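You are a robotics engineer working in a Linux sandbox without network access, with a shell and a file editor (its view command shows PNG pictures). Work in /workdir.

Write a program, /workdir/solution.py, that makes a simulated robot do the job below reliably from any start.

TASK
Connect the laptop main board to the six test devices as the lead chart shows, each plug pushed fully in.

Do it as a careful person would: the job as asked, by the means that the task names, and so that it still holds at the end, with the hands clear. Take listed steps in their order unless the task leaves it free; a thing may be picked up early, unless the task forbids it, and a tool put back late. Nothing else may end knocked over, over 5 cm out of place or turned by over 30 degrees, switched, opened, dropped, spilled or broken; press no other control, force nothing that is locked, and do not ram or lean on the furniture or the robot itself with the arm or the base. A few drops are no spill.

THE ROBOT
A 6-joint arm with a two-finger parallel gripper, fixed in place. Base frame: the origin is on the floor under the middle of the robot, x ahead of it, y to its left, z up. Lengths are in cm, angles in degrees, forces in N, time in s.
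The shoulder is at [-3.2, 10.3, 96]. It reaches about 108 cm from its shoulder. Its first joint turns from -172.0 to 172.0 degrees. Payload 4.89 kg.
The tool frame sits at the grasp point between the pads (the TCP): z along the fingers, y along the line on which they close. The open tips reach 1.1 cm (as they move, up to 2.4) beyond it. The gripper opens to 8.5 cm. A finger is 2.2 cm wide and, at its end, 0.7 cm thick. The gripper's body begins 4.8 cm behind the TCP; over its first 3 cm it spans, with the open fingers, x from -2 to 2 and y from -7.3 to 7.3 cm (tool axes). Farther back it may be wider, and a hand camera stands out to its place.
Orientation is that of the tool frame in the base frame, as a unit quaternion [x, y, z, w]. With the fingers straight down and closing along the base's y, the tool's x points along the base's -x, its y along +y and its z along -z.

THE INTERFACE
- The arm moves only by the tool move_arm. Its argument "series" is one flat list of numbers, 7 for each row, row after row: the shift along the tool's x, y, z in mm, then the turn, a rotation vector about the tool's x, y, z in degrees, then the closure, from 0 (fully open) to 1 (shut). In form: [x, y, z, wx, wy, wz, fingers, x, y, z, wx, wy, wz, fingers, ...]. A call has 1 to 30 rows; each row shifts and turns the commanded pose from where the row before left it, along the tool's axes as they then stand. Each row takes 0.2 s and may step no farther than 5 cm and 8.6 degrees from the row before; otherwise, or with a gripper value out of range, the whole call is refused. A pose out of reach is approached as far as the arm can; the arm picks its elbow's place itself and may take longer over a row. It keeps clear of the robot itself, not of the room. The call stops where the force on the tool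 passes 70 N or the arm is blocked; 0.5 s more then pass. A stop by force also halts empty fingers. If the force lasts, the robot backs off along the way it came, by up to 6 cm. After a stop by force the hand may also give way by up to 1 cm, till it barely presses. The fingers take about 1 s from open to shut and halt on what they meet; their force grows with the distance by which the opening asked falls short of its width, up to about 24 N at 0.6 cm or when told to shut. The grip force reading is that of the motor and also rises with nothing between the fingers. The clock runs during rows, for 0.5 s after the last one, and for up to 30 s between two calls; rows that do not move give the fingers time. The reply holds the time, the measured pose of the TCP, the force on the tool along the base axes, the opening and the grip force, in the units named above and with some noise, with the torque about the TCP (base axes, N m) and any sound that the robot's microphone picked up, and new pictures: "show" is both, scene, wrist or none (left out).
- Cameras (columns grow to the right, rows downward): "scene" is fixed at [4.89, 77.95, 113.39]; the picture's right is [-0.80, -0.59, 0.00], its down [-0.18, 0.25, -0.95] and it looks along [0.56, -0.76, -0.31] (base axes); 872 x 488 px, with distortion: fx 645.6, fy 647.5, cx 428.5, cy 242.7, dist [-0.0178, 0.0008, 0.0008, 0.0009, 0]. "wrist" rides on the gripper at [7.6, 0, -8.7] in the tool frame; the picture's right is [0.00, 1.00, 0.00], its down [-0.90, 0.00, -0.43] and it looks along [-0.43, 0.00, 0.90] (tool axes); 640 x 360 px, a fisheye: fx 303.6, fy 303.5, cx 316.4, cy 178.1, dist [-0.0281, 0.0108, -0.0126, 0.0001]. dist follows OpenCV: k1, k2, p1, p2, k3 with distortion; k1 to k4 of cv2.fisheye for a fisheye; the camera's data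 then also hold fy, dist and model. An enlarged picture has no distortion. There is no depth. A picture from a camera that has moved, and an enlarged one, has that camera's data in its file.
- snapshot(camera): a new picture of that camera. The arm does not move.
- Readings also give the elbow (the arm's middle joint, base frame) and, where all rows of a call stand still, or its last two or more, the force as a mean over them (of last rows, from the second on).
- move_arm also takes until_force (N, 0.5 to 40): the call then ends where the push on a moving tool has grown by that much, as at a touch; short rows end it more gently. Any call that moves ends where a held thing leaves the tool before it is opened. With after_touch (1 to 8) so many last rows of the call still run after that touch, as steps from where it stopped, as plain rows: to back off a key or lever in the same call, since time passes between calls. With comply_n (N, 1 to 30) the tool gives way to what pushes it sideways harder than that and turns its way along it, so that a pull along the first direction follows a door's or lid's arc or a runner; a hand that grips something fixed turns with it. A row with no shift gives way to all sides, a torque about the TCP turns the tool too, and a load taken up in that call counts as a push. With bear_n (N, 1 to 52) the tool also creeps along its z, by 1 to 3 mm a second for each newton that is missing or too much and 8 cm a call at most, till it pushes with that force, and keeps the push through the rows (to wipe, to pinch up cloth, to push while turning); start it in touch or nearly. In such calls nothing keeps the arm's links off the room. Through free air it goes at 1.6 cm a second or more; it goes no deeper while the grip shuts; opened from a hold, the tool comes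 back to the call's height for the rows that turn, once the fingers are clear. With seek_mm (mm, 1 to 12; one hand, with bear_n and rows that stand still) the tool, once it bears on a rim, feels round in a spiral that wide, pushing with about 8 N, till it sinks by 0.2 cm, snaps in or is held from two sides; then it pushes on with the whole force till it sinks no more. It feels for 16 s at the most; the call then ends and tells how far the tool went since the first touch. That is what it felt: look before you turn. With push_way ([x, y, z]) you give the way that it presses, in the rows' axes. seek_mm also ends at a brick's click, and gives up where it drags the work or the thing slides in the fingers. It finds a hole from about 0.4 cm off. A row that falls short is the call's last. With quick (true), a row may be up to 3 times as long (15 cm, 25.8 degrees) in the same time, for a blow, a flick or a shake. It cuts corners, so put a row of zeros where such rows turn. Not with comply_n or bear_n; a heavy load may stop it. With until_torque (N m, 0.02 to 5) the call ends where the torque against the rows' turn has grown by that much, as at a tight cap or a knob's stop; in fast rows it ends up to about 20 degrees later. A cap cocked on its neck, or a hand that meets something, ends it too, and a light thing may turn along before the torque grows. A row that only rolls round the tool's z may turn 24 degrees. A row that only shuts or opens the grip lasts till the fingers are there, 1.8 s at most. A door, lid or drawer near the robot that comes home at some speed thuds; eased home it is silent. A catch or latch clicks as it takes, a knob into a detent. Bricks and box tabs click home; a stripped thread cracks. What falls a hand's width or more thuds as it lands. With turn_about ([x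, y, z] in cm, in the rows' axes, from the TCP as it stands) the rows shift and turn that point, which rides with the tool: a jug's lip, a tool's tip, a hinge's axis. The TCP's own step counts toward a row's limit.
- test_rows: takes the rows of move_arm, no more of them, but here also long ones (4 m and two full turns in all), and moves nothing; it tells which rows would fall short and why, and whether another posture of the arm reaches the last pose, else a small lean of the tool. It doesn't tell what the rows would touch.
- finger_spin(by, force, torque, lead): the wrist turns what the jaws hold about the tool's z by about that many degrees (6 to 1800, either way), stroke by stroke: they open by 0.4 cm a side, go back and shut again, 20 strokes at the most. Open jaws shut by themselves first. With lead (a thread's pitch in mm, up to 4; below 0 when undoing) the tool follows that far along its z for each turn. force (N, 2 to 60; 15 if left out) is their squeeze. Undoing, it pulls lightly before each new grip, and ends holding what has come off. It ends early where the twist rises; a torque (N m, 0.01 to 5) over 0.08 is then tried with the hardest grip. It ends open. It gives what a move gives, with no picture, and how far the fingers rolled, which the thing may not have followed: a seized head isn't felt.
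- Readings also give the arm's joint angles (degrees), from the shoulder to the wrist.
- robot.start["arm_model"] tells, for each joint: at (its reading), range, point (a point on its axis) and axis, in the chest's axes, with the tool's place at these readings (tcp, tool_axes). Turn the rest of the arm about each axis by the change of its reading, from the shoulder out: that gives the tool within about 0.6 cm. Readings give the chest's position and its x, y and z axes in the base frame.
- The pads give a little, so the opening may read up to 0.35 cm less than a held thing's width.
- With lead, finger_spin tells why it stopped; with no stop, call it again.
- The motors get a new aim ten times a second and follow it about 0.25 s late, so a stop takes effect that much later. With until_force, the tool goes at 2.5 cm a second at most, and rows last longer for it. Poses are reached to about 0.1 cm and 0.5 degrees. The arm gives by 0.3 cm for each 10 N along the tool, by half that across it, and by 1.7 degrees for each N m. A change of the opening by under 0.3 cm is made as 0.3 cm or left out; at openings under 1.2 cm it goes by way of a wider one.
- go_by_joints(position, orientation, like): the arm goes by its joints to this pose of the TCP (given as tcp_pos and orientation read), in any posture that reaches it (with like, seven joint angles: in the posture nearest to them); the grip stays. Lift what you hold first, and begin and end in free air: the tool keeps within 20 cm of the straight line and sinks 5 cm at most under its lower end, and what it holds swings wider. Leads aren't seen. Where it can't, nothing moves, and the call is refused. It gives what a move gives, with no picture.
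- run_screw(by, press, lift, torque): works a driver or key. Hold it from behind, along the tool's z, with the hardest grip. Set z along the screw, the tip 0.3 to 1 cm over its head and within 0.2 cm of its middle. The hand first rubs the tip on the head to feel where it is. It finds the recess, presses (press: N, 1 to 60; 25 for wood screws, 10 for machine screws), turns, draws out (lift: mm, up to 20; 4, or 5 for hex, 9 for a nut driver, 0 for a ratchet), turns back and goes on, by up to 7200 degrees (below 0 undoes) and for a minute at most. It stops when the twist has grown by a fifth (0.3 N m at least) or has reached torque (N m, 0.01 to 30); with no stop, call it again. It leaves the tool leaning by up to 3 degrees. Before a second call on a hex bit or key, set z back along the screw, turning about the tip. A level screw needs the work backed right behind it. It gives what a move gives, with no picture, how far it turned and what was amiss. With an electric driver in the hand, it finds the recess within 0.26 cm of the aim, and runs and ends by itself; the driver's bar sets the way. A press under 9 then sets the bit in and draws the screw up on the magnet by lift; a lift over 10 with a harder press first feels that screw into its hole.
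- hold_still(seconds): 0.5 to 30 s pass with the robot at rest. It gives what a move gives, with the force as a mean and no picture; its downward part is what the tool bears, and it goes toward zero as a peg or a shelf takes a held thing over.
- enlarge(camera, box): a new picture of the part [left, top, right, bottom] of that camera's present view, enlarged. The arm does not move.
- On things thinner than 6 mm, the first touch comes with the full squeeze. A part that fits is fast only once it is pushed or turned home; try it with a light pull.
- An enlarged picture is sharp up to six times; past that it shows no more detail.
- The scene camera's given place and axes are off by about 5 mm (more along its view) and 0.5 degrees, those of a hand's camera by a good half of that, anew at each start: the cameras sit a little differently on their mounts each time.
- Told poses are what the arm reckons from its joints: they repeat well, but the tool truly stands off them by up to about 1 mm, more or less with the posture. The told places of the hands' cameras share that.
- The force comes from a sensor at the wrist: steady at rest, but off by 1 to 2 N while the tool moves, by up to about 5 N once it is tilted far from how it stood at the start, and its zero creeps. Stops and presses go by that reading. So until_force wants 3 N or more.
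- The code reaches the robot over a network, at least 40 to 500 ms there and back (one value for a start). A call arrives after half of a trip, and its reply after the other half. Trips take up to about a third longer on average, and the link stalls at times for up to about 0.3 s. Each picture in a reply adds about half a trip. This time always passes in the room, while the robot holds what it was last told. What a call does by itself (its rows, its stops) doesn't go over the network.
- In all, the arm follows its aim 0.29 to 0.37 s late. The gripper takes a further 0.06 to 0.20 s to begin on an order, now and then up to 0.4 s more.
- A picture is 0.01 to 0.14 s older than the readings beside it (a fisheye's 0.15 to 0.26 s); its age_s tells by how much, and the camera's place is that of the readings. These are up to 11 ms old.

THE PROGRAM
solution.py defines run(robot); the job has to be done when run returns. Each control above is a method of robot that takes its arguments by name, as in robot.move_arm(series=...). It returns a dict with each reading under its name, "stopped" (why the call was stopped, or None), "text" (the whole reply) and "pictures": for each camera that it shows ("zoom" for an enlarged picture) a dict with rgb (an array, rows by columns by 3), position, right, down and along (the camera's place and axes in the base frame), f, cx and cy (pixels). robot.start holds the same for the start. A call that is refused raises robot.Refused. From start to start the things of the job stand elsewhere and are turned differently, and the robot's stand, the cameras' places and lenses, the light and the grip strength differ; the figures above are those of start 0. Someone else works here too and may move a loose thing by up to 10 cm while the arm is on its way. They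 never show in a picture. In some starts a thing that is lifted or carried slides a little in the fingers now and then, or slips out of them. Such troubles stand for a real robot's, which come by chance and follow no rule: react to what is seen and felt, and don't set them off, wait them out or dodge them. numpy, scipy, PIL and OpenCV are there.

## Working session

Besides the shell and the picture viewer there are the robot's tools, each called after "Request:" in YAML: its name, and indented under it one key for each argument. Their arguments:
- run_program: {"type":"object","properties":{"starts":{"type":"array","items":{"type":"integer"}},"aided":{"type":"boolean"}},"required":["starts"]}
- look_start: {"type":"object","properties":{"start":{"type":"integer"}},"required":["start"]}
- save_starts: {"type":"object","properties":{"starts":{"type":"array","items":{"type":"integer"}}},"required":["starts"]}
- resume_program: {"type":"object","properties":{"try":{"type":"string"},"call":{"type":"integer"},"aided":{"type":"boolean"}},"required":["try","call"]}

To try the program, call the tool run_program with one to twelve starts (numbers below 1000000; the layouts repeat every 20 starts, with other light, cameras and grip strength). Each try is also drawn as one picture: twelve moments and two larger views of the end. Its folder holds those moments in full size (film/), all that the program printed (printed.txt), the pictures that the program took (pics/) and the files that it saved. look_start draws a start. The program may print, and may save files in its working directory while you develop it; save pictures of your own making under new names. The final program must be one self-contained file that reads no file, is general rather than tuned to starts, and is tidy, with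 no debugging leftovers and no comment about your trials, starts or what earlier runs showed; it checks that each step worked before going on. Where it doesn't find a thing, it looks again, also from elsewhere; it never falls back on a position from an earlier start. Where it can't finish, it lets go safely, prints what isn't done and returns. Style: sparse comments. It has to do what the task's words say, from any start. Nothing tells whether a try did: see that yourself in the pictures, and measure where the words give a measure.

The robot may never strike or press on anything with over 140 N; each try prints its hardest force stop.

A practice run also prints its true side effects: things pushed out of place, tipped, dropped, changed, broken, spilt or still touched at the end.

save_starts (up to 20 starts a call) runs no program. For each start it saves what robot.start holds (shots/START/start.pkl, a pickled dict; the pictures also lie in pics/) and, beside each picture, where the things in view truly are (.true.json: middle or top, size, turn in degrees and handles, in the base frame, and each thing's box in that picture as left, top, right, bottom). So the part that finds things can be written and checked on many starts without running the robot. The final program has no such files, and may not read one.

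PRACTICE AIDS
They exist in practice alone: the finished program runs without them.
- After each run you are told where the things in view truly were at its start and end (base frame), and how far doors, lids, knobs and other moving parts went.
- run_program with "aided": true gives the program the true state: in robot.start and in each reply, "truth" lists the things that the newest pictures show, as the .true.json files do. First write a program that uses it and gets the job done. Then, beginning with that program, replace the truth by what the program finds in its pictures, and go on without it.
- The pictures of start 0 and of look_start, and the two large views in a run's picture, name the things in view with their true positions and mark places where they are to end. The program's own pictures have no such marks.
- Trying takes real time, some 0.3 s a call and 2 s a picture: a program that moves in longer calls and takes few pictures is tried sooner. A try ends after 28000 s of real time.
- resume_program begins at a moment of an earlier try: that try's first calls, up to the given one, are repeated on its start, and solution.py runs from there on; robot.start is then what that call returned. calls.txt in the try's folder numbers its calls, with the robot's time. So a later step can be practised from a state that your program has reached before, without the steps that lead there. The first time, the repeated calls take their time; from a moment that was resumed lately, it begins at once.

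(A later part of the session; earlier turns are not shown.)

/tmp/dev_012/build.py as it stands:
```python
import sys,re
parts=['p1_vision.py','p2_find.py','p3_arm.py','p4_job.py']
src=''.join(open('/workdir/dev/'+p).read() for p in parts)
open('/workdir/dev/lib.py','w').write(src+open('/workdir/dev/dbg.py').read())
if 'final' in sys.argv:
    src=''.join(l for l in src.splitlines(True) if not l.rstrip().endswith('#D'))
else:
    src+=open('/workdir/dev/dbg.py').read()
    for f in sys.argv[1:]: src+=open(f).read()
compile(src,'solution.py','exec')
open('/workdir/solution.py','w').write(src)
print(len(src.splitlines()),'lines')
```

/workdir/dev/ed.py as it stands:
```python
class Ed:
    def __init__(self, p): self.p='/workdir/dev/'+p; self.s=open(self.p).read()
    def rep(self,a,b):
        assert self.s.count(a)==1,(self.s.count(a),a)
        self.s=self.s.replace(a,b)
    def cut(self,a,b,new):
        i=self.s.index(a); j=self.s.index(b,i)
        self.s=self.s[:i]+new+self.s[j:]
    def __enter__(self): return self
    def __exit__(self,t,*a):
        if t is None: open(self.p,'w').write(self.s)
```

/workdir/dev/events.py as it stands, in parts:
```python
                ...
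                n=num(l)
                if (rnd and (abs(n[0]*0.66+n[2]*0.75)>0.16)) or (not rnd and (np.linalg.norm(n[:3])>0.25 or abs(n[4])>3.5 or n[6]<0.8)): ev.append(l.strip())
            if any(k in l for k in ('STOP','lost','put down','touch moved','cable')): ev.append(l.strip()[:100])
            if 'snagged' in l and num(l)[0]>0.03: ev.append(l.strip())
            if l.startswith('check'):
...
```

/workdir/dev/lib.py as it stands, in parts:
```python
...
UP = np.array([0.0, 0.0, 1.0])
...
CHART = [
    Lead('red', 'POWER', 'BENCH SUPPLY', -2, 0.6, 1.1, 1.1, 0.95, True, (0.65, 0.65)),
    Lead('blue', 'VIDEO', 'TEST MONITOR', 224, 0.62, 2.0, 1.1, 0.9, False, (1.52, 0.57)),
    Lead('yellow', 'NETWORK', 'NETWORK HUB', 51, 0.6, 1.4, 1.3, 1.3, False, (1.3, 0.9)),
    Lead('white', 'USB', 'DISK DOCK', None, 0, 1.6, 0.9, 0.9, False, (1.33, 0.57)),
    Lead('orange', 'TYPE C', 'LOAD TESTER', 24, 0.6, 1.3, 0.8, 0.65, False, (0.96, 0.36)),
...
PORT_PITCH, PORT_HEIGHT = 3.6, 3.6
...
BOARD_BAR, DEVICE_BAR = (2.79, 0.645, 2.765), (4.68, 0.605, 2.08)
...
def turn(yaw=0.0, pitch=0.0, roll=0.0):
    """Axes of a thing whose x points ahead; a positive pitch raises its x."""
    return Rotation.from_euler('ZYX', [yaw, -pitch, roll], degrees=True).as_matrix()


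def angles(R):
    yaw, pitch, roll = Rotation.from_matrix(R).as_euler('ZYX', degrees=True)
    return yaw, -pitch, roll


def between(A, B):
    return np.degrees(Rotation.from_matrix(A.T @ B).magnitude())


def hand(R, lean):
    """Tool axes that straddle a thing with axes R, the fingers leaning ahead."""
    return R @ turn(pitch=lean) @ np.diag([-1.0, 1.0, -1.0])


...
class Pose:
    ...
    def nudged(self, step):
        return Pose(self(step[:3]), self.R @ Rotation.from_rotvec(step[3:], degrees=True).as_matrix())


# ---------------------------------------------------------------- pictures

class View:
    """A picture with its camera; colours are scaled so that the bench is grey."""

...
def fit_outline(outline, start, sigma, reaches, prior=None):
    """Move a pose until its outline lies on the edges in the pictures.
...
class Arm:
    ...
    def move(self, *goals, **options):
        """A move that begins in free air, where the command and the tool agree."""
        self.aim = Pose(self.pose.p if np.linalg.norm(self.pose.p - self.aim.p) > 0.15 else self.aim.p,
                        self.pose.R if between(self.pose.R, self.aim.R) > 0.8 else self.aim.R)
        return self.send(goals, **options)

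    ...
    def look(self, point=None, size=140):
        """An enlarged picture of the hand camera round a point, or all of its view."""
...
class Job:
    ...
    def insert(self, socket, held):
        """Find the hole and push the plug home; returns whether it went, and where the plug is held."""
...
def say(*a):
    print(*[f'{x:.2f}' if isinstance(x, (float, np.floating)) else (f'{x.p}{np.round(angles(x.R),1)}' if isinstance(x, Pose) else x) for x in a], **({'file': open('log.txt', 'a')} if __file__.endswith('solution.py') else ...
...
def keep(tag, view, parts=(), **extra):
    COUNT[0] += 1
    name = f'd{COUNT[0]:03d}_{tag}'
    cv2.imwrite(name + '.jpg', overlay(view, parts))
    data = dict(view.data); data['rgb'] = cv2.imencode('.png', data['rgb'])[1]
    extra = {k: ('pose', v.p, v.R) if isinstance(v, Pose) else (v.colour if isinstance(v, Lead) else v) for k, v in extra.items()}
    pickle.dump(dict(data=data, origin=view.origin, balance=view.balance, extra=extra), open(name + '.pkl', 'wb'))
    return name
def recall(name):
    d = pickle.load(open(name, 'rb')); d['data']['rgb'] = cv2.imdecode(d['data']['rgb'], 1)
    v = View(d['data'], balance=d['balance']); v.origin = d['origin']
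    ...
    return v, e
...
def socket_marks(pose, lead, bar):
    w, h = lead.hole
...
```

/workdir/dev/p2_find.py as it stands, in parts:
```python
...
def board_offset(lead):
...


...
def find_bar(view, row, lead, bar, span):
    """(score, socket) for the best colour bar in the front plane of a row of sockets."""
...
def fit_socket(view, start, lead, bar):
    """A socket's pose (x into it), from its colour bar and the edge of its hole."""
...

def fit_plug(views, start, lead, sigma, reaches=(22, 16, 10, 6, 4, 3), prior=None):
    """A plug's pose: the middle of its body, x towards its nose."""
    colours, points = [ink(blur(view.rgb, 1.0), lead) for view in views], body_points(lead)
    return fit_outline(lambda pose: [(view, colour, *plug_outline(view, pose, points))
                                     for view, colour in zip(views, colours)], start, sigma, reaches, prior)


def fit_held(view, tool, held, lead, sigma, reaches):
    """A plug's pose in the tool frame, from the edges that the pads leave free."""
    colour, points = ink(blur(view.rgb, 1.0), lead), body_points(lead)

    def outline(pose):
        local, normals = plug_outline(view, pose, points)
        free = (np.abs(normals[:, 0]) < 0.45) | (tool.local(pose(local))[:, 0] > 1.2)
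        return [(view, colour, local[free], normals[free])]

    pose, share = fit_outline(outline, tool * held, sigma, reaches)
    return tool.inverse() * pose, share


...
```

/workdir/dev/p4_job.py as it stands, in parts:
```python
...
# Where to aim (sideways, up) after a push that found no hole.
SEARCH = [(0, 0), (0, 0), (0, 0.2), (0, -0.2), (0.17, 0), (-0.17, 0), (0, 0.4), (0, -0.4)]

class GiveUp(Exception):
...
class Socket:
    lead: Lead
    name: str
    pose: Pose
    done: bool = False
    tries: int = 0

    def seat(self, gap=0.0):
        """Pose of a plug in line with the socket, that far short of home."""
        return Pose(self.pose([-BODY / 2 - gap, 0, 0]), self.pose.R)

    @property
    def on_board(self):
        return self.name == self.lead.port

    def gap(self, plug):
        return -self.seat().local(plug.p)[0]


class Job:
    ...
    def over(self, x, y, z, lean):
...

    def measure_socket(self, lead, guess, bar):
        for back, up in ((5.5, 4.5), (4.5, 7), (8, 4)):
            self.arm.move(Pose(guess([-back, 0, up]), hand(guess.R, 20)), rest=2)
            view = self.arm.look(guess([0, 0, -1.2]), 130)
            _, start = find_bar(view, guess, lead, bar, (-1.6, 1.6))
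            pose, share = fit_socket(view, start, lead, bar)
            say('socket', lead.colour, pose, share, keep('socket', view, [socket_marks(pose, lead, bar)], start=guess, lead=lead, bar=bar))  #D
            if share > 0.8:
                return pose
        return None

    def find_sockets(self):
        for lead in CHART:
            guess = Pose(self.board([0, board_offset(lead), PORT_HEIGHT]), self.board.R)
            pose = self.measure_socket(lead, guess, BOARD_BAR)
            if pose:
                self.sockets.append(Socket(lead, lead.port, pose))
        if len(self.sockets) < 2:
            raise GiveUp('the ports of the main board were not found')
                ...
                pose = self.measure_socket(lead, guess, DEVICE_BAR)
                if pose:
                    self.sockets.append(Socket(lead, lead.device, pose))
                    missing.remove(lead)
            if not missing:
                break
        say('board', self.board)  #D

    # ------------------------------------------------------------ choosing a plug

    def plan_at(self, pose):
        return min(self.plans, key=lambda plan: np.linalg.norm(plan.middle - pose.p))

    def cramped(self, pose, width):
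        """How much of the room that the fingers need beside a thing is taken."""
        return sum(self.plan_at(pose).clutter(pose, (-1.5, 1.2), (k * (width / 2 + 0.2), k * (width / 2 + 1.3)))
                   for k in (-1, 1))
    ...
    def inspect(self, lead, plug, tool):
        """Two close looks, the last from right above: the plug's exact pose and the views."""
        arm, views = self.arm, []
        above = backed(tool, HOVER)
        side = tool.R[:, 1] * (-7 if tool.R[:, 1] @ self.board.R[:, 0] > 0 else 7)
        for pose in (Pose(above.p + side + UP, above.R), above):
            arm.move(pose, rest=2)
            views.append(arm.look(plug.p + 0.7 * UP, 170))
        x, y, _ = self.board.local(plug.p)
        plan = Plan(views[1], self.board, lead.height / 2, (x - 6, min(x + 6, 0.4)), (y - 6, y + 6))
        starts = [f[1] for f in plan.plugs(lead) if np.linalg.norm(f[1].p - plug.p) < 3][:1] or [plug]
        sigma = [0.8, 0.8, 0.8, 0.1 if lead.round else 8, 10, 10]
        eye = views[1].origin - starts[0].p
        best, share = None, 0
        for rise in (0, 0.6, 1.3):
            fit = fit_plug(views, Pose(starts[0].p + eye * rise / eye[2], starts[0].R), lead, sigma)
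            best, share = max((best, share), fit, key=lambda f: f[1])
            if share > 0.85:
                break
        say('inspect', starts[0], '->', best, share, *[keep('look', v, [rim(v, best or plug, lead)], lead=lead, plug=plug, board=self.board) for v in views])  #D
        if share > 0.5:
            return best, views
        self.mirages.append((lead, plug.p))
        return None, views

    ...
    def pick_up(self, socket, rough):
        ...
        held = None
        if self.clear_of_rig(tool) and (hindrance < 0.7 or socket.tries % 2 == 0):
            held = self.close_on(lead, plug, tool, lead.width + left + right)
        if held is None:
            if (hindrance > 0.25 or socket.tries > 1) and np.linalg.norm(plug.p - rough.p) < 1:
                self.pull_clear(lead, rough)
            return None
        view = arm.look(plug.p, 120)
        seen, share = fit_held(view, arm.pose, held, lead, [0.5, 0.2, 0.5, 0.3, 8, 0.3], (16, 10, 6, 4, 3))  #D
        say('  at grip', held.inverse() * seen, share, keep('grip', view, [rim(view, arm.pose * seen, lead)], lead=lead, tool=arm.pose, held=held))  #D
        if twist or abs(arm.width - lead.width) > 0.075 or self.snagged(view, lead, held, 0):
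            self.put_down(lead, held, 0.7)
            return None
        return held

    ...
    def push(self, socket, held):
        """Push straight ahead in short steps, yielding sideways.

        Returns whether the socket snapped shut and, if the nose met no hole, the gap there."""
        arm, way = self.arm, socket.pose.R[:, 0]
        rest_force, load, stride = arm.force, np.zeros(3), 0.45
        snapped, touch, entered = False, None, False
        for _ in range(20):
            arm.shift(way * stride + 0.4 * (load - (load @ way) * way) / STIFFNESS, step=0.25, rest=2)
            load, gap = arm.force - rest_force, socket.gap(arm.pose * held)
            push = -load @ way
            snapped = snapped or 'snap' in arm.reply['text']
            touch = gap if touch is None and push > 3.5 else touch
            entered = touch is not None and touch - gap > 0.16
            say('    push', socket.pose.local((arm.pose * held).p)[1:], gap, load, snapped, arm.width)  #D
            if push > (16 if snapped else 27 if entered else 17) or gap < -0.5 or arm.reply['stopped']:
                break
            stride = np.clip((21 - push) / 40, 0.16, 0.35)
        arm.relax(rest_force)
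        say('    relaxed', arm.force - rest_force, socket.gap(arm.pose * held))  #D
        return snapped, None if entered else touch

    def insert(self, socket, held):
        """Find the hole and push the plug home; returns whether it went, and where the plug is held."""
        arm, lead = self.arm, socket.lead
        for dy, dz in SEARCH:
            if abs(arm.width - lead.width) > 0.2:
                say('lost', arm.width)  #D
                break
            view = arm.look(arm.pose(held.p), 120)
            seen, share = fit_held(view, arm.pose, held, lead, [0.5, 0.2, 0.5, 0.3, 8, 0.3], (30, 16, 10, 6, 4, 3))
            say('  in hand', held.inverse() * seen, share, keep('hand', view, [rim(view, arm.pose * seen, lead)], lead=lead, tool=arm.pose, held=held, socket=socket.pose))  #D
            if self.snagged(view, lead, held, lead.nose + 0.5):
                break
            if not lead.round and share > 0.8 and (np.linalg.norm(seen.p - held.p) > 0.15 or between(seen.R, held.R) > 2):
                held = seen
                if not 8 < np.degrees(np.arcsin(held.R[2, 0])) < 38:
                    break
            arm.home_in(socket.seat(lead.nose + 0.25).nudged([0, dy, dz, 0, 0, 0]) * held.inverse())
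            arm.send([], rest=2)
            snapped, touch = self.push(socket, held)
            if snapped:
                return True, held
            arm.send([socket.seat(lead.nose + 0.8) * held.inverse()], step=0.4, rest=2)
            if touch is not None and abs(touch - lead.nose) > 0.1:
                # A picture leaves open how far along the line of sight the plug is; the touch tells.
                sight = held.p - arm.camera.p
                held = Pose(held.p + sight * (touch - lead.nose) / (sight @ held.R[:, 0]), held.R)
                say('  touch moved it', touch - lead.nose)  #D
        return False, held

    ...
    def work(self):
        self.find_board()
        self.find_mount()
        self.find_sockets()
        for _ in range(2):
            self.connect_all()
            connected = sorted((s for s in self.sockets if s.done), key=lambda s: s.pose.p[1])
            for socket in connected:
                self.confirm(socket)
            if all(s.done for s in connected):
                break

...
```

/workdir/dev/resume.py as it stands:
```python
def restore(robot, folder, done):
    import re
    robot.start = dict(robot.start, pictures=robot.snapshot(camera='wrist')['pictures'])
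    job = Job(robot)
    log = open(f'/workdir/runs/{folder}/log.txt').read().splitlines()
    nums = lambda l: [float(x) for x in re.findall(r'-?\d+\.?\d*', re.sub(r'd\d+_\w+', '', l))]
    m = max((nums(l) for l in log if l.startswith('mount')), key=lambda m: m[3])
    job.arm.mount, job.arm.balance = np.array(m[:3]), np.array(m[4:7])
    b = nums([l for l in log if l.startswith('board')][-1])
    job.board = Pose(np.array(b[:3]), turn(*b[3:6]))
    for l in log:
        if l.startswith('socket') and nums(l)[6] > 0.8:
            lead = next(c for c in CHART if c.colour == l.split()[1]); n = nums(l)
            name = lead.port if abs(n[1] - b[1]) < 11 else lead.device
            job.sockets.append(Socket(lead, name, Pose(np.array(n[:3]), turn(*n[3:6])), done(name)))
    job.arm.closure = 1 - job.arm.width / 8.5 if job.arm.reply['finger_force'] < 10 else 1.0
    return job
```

View /workdir/v/a.png

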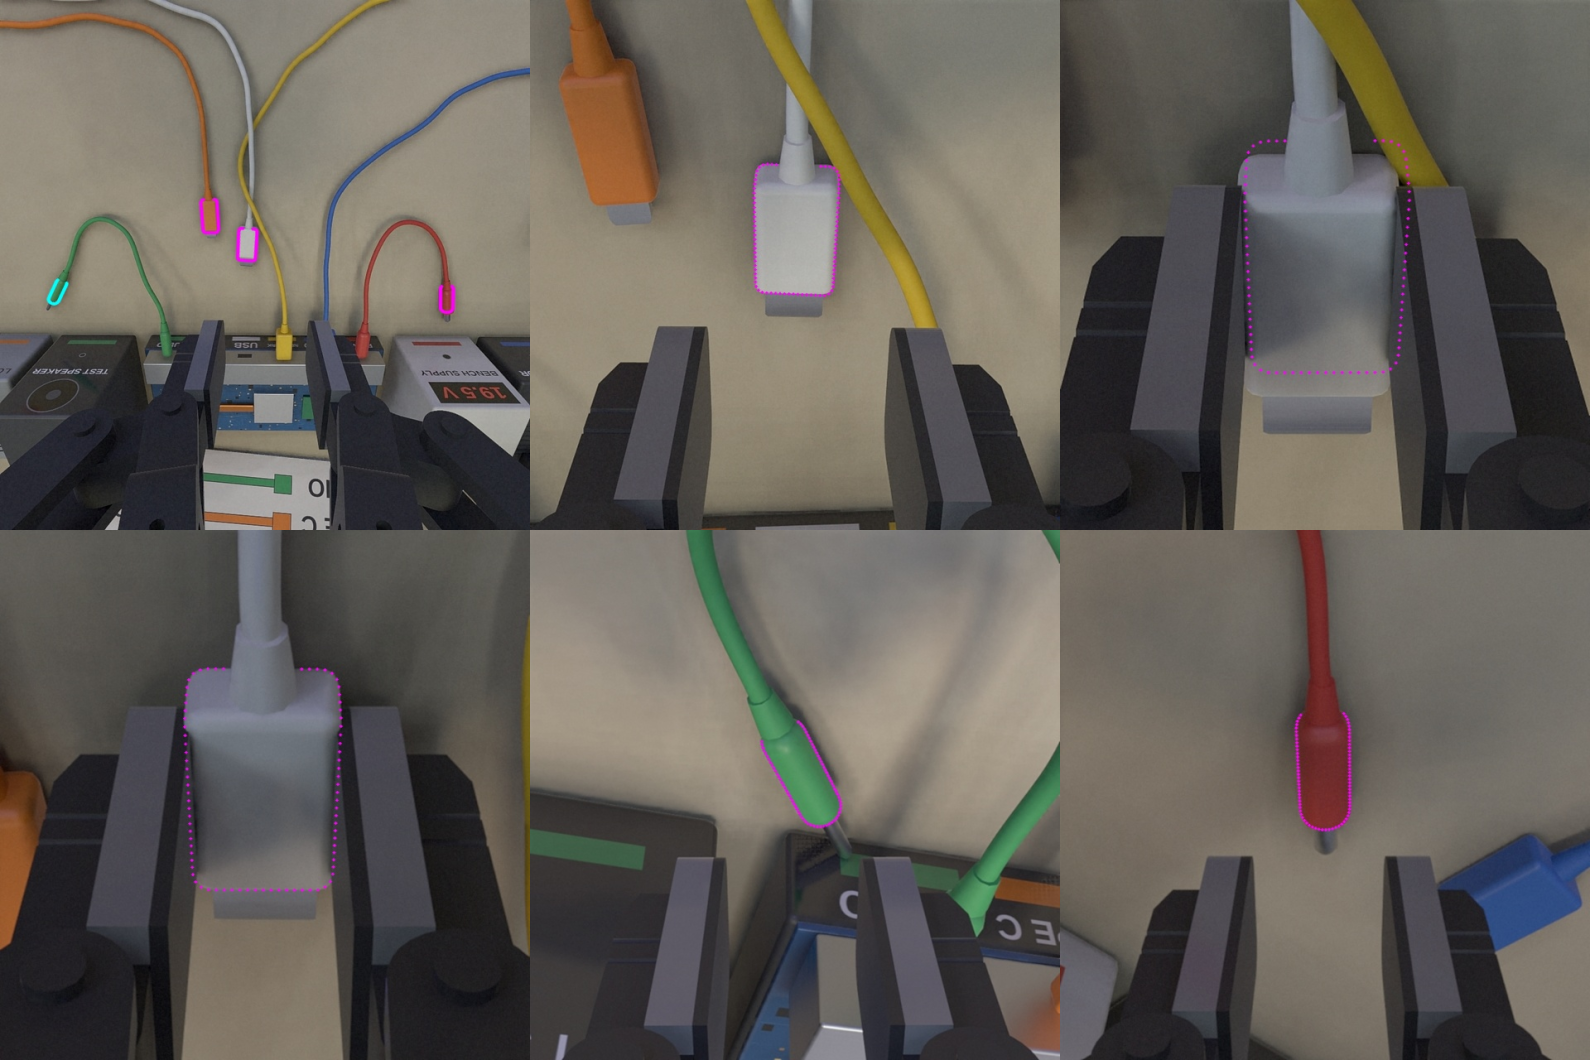

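```bash
cd /workdir && python3 - <<'E'
import sys; sys.path.insert(0,'dev')
from ed import Ed
with Ed('p1_vision.py') as e:
    e.rep("""

# ---------------------------------------------------------------- pictures
""",'''
    def settled(self, z, eye):
        """Slid to a height that it nearly has, along the line of sight, where a picture tells least."""
        sight = self.p - eye
        return Pose(self.p + sight * (z - self.p[2]) / sight[2], self.R) if abs(z - self.p[2]) < 0.28 else self


# ---------------------------------------------------------------- pictures
''')
with Ed('p2_find.py') as e:
    e.rep("def fit_held(view, tool, held, lead, sigma, reaches):","def fit_held(view, tool, held, lead):")
    e.rep("""    pose, share = fit_outline(outline, tool * held, sigma, reaches)
""","""    sigma = [0.5, 0.1, 0.003, 0.03, 0.03, 0.03] if lead.round else [0.5, 0.2, 0.5, 0.3, 8, 0.3]
    fits = [fit_outline(outline, tool * held.nudged([x, 0, 0, 0, 0, 0]), sigma, (22, 16, 10, 6, 4, 3))
            for x in (0, -0.4, 0.4)]
    pose, share = max(fits, key=lambda fit: fit[1] + 0.1 * (fit is fits[0]))
""")
    e.rep("def fit_plug(views, start, lead, sigma, reaches=(22, 16, 10, 6, 4, 3), prior=None):","def fit_plug(views, start, lead, sigma, reaches=(22, 16, 10, 6, 4, 3)):")
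    e.rep("start, sigma, reaches, prior)\n\n\ndef fit_held","start, sigma, reaches)\n\n\ndef fit_held")
E
python3 dev/build.py; cat > /tmp/t4.py <<'E'
import sys,glob; sys.path.insert(0,'/workdir/dev')
from lib import *
import collections
from multiprocessing import Pool
def one(f):
    v,e=recall(f); lead=e['lead']; held=e['held']
    out=[]
    for slide in ([0,0,0],[0,0,0.3],[-0.3,0,0],[0.5,0,0]):
        h=held.nudged(slide+[0,0,0])
        seen,share=fit_held(v,e['tool'],h,lead)
        d=seen.p-held.p; s=held.p-np.array([7.6,0,-8.7]); s/=np.linalg.norm(s)
        out.append([np.cross(d,s)[1],d@s,angles(held.R.T@seen.R)[1],share])
    return f,lead.colour,np.array(out)
if __name__=='__main__':
    fs=sorted(glob.glob('/workdir/runs/016_start*/*_hand.pkl'))+['/workdir/runs/016_start34/d057_grip.pkl']
    R=Pool(8).map(one,fs)
    res=collections.defaultdict(list)
    for f,c,o in R:
        res[c].append(o)
        if abs(o[0,0])>0.08 or o[0,3]<0.5 or np.abs(o[:,0]-o[0,0]).max()>0.08: print(f[-22:],c,o[0],o[1:,0],o[1:,3])
    for c in res: r=np.array(res[c]); print(c,len(r),r[:,0].mean(0),r[:,0].std(0))
E
nproc; python3 /tmp/t4.py
```

```text
1114 lines
2
_start21/d052_hand.pkl white [-0.02  0.02  0.64  0.92] [ 0.15 -0.02  0.41] [0.84 0.92 0.86]
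_start21/d068_hand.pkl red [-0.12 -0.14 -0.    0.78] [-0.03 -0.12 -0.12] [0.25 0.78 0.78]
_start21/d069_hand.pkl red [-0.09 -0.1   0.    0.86] [-0.14 -0.09 -0.09] [0.56 0.86 0.86]
_start22/d060_hand.pkl white [-0.03  0.04  0.6   0.97] [ 0.38 -0.03  0.39] [0.9  0.97 0.89]
_start22/d076_hand.pkl red [-0.13 -0.14 -0.    0.78] [-0.16 -0.13 -0.13] [0.45 0.78 0.78]
_start22/d092_hand.pkl white [-0.01  0.09  0.58  0.93] [ 0.13 -0.01  0.37] [0.89 0.91 0.91]
_start23/d092_hand.pkl white [0.01 0.04 0.25 0.91] [0.16 0.01 0.01] [0.88 0.91 0.93]
_start24/d022_hand.pkl red [-0.11 -0.13  0.    0.86] [-0.16 -0.11 -0.11] [0.42 0.86 0.86]
_start24/d062_hand.pkl white [0.01 0.09 1.05 1.  ] [0.16 0.01 0.01] [0.91 1.   1.  ]
_start24/d071_hand.pkl red [-0.1  -0.11  0.    0.88] [-0.15 -0.1  -0.1 ] [0.5  0.88 0.88]
_start26/d084_hand.pkl red [-0.11 -0.12  0.    1.  ] [-0.16 -0.11 -0.11] [0.46 0.86 0.86]
_start26/d085_hand.pkl red [-0.1  -0.12  0.    1.  ] [ 0.5 -0.1 -0.1] [0.43 1.   1.  ]
_start27/d044_hand.pkl white [0.02 0.01 0.13 1.  ] [0.02 0.02 0.25] [1.   1.   0.97]
_start27/d068_hand.pkl red [-0.1  -0.11  0.    0.75] [-0.14 -0.1  -0.1 ] [0.4  0.78 0.75]
_start27/d085_hand.pkl white [-0.    0.08  0.32  1.  ] [ 0.19 -0.   -0.  ] [0.9 1.  1. ]
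_start27/d101_hand.pkl green [-0.09 -0.11  0.    1.  ] [-0.14 -0.09 -0.09] [0.5 1.  1. ]
_start27/d102_hand.pkl green [-0.1  -0.12  0.    1.  ] [-0.15 -0.1  -0.1 ] [0.47 1.   1.  ]
_start28/d044_hand.pkl white [-0.01 -0.03  0.22  1.  ] [ 0.22 -0.01 -0.02] [0.91 1.   1.  ]
_start28/d068_hand.pkl red [-0.11 -0.12 -0.    0.88] [-0.15 -0.11 -0.11] [0.45 0.88 0.88]
_start28/d069_hand.pkl red [-0.12 -0.13  0.    0.78] [-0.16 -0.12 -0.12] [0.48 0.78 0.78]
_start28/d086_hand.pkl white [0.02 0.12 0.75 0.87] [0.02 0.02 0.46] [0.88 0.88 0.86]
_start28/d102_hand.pkl green [-0.09 -0.1   0.    1.  ] [-0.13 -0.09 -0.09] [0.71 1.   1.  ]
_start30/d020_hand.pkl red [-0.11 -0.13  0.    0.88] [-0.16 -0.11 -0.11] [0.45 0.88 0.88]
_start30/d070_hand.pkl red [-0.08 -0.1   0.    0.86] [-0.13 -0.08 -0.09] [0.4  1.   0.86]
_start30/d103_hand.pkl white [-0.01 -0.04  0.19  0.95] [ 0.14 -0.01 -0.01] [0.93 0.93 0.95]
_start31/d044_hand.pkl white [-0.01 -0.08  0.16  0.99] [ 0.15 -0.01 -0.01] [0.92 0.99 0.99]
_start31/d068_hand.pkl red [-0.1  -0.11 -0.    0.88] [-0.14 -0.1  -0.1 ] [0.55 0.88 0.88]
_start32/d036_hand.pkl white [-0.01  0.06  0.01  1.  ] [ 0.18 -0.01 -0.01] [0.96 1.   1.  ]
_start32/d084_hand.pkl white [-0.01  0.11  0.59  1.  ] [ 0.17 -0.01 -0.01] [0.89 0.99 1.  ]
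_start34/d020_hand.pkl yellow [ 0.15 -0.06  0.7   1.  ] [0.15 0.15 0.15] [1. 1. 1.]
_start34/d028_hand.pkl green [0.13 0.14 0.   1.  ] [0.08 0.13 0.13] [1. 1. 1.]
_start34/d064_hand.pkl white [0.02 0.22 1.38 1.  ] [0.17 0.02 0.02] [0.92 1.   1.  ]
_start38/d093_hand.pkl white [0.01 0.03 1.22 0.93] [0.02 0.02 0.43] [0.93 0.94 0.85]
_start34/d057_grip.pkl white [0.26 0.23 6.41 0.92] [0.25 0.25 0.26] [0.9  0.91 0.92]
red 34 [-0.06 -0.07  0.    0.88] [0.04 0.05 0.   0.06]
blue 24 [-0.    0.06  1.34  1.  ] [0.02 0.08 0.92 0.01]
green 27 [-0.02 -0.02  0.    1.  ] [0.05 0.05 0.   0.  ]
orange 24 [-0.    0.1   1.56  1.  ] [0.04 0.08 0.64 0.  ]
white 25 [0.01 0.07 0.97 0.97] [0.05 0.09 1.22 0.04]
yellow 26 [0.   0.16 1.31 1.  ] [0.04 0.26 1.32 0.01]
```

```bash
cd /workdir && python3 - <<'E'
import sys; sys.path.insert(0,'dev')
from ed import Ed
with Ed('p2_find.py') as e:
    e.rep("fit[1] + 0.1 * (fit is fits[0])","fit[1] + 0.03 * (fit is fits[0])")
with Ed('p4_job.py') as e:
    e.rep("SEARCH = [(0, 0), (0, 0), (0, 0.2), (0, -0.2), (0.17, 0), (-0.17, 0), (0, 0.4), (0, -0.4)]","SEARCH = [(0, 0.04), (0, 0.04), (0, 0.22), (0, -0.16), (0.17, 0.04), (-0.17, 0.04)]")
    e.rep("""            if share > 0.8:
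                return pose
""","""            if share > 0.8:
                return pose, view.origin
""")
    e.rep("""        return None

    def find_sockets(self):
        for lead in CHART:
            guess = Pose(self.board([0, board_offset(lead), PORT_HEIGHT]), self.board.R)
            pose = self.measure_socket(lead, guess, BOARD_BAR)
            if pose:
                self.sockets.append(Socket(lead, lead.port, pose))
""","""        return None

    def find_sockets(self):
        for lead in CHART:
            guess = Pose(self.board([0, board_offset(lead), PORT_HEIGHT]), self.board.R)
            pose = self.measure_socket(lead, guess, BOARD_BAR)
            if pose:
                self.sockets.append(Socket(lead, lead.port, pose))
""")
    e.cut("    def measure_socket(","    # ------------------------------------------------------------ choosing",'''    def measure_socket(self, lead, name, guess, bar):
        for back, up in ((5.5, 4.5), (4.5, 7), (8, 4)):
            self.arm.move(Pose(guess([-back, 0, up]), hand(guess.R, 20)), rest=2)
            view = self.arm.look(guess([0, 0, -1.2]), 130)
            _, start = find_bar(view, guess, lead, bar, (-1.6, 1.6))
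            pose, share = fit_socket(view, start, lead, bar)
            say('socket', lead.colour, pose, share, keep('socket', view, [socket_marks(pose, lead, bar)], start=guess, lead=lead, bar=bar))  #D
            if share > 0.8:
                self.sockets.append(Socket(lead, name, pose, view.origin))
                return

    def lacking(self, on_board):
        return [lead for lead in CHART if not any(s.lead is lead and s.on_board == on_board for s in self.sockets)]

    def find_ports(self):
        for _ in range(2):
            for lead in self.lacking(True):
                guess = Pose(self.board([0, board_offset(lead), PORT_HEIGHT]), self.board.R)
                self.measure_socket(lead, lead.port, guess, BOARD_BAR)
            if len(self.sockets) < 2:
                raise GiveUp('the ports of the main board were not found')
            self.sockets.sort(key=lambda s: s.pose.p[1])
            middles = [s.pose([0, -board_offset(s.lead), -PORT_HEIGHT]) for s in self.sockets]
            dx, dy, _ = self.sockets[-1].pose.p - self.sockets[0].pose.p
            self.board = Pose(np.median(middles, 0), turn(np.degrees(np.arctan2(-dx, dy))))

    def find_devices(self):
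        row = Pose(self.board.p + PORT_HEIGHT * UP, self.board.R)
        for back, up in ((19, 16), (14, 11), (24, 14)):
            if not self.lacking(False):
                break
            bars, chosen = [], {}
            for side in (1, -1):
                self.arm.move(self.over(-back, 25 * side, up, 25), rest=2)
                view = self.arm.look(self.board([0, 26 * side, 2]), 300)
                bars += [(*find_bar(view, row, lead, DEVICE_BAR, sorted((13 * side, 42 * side))), lead)
                         for lead in self.lacking(False)]
            for score, guess, lead in sorted(bars, key=lambda bar: -bar[0]):
                known = [*chosen.values(), *(s.pose for s in self.sockets)]
                if score > 0.05 and lead not in chosen and all(np.linalg.norm(guess.p - k.p) > 4 for k in known):
                    chosen[lead] = guess
            for lead, guess in sorted(chosen.items(), key=lambda item: item[1].p[1]):
                self.measure_socket(lead, lead.device, guess, DEVICE_BAR)
        for socket in self.sockets:
            socket.pose = socket.pose.settled(row.p[2], socket.eye)
        say('board', self.board)  #D

''')
    e.rep("""    pose: Pose
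    done: bool""","""    pose: Pose
    eye: np.ndarray
    done: bool""")
    e.rep("        self.find_sockets()\n","        self.find_ports()\n        self.find_devices()\n")
    e.rep("""        if share > 0.5:
            return best, views
""","""        if share > 0.5:
            lying = self.board.p[2] + lead.height / 2 + 1.1 * max(abs(best.R[2, 0]) - 0.04, 0)
            return best.settled(lying, views[1].origin), views
""")
    e.rep("seen, share = fit_held(view, arm.pose, held, lead, [0.5, 0.2, 0.5, 0.3, 8, 0.3], (16, 10, 6, 4, 3))  #D","seen, share = fit_held(view, arm.pose, held, lead)  #D")
    e.rep("            entered = touch is not None and touch - gap > 0.16\n","            entered = gap < socket.lead.nose - 0.4 or touch is not None and touch - gap > 0.16\n")
    e.rep("seen, share = fit_held(view, arm.pose, held, lead, [0.5, 0.2, 0.5, 0.3, 8, 0.3], (30, 16, 10, 6, 4, 3))","seen, share = fit_held(view, arm.pose, held, lead)")
    e.cut("            if not lead.round and share > 0.8","                if not 8 <","""            # A picture tells well where the plug is across the line of sight, and only a touch along it.
            sight = (held.p - arm.camera.p) / np.linalg.norm(held.p - arm.camera.p)
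            slid = seen.p - held.p
            if share > 0.7 and (np.linalg.norm(slid - 0.7 * (slid @ sight) * sight) > 0.13
                                or between(seen.R, held.R) > 4.5):
                say('  slid', slid)  #D
                held = seen
""")
    e.cut("            if touch is not None and abs(","                say('  touch moved","""            if touch is not None and abs(touch - lead.nose) > 0.1:
                held = Pose(held.p + sight * np.clip(touch - lead.nose, -0.4, 0.6) / (sight @ held.R[:, 0]), held.R)
""")
with Ed('resume.py') as e:
    e.rep("turn(*n[3:6])), done(name))","turn(*n[3:6])), None, done(name))")
E
sed -i "s/if any(k in l for k in ('STOP',/if any(k in l for k in ('slid','STOP',/; s/(rnd and (abs(n\[0\]\*0.66+n\[2\]\*0.75)>0.16))/(rnd and (abs(n[0])>0.15 or n[6]<0.7))/; s/np.linalg.norm(n\[:3\])>0.25 or abs(n\[4\])>3.5/np.linalg.norm(n[:3])>0.35 or abs(n[4])>4/; s/num(l)\[0\]>0.03/num(l)[0]>0.05/" dev/events.py
python3 dev/build.py; sed -n '/def insert/,/def check/p' dev/p4_job.py
```

```text
1123 lines
    def insert(self, socket, held):
        """Find the hole and push the plug home; returns whether it went, and where the plug is held."""
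        arm, lead = self.arm, socket.lead
        for dy, dz in SEARCH:
            if abs(arm.width - lead.width) > 0.2:
                say('lost', arm.width)  #D
                break
            view = arm.look(arm.pose(held.p), 120)
            seen, share = fit_held(view, arm.pose, held, lead)
            say('  in hand', held.inverse() * seen, share, keep('hand', view, [rim(view, arm.pose * seen, lead)], lead=lead, tool=arm.pose, held=held, socket=socket.pose))  #D
            if self.snagged(view, lead, held, lead.nose + 0.5):
                break
            # A picture tells well where the plug is across the line of sight, and only a touch along it.
            sight = (held.p - arm.camera.p) / np.linalg.norm(held.p - arm.camera.p)
            slid = seen.p - held.p
            if share > 0.7 and (np.linalg.norm(slid - 0.7 * (slid @ sight) * sight) > 0.13
                                or between(seen.R, held.R) > 4.5):
                say('  slid', slid)  #D
                held = seen
                if not 8 < np.degrees(np.arcsin(held.R[2, 0])) < 38:
                    break
            arm.home_in(socket.seat(lead.nose + 0.25).nudged([0, dy, dz, 0, 0, 0]) * held.inverse())
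            arm.send([], rest=2)
            snapped, touch = self.push(socket, held)
            if snapped:
                return True, held
            arm.send([socket.seat(lead.nose + 0.8) * held.inverse()], step=0.4, rest=2)
            if touch is not None and abs(touch - lead.nose) > 0.1:
                held = Pose(held.p + sight * np.clip(touch - lead.nose, -0.4, 0.6) / (sight @ held.R[:, 0]), held.R)
                say('  touch moved it', touch - lead.nose)  #D
        return False, held

    def check(self, socket):
```

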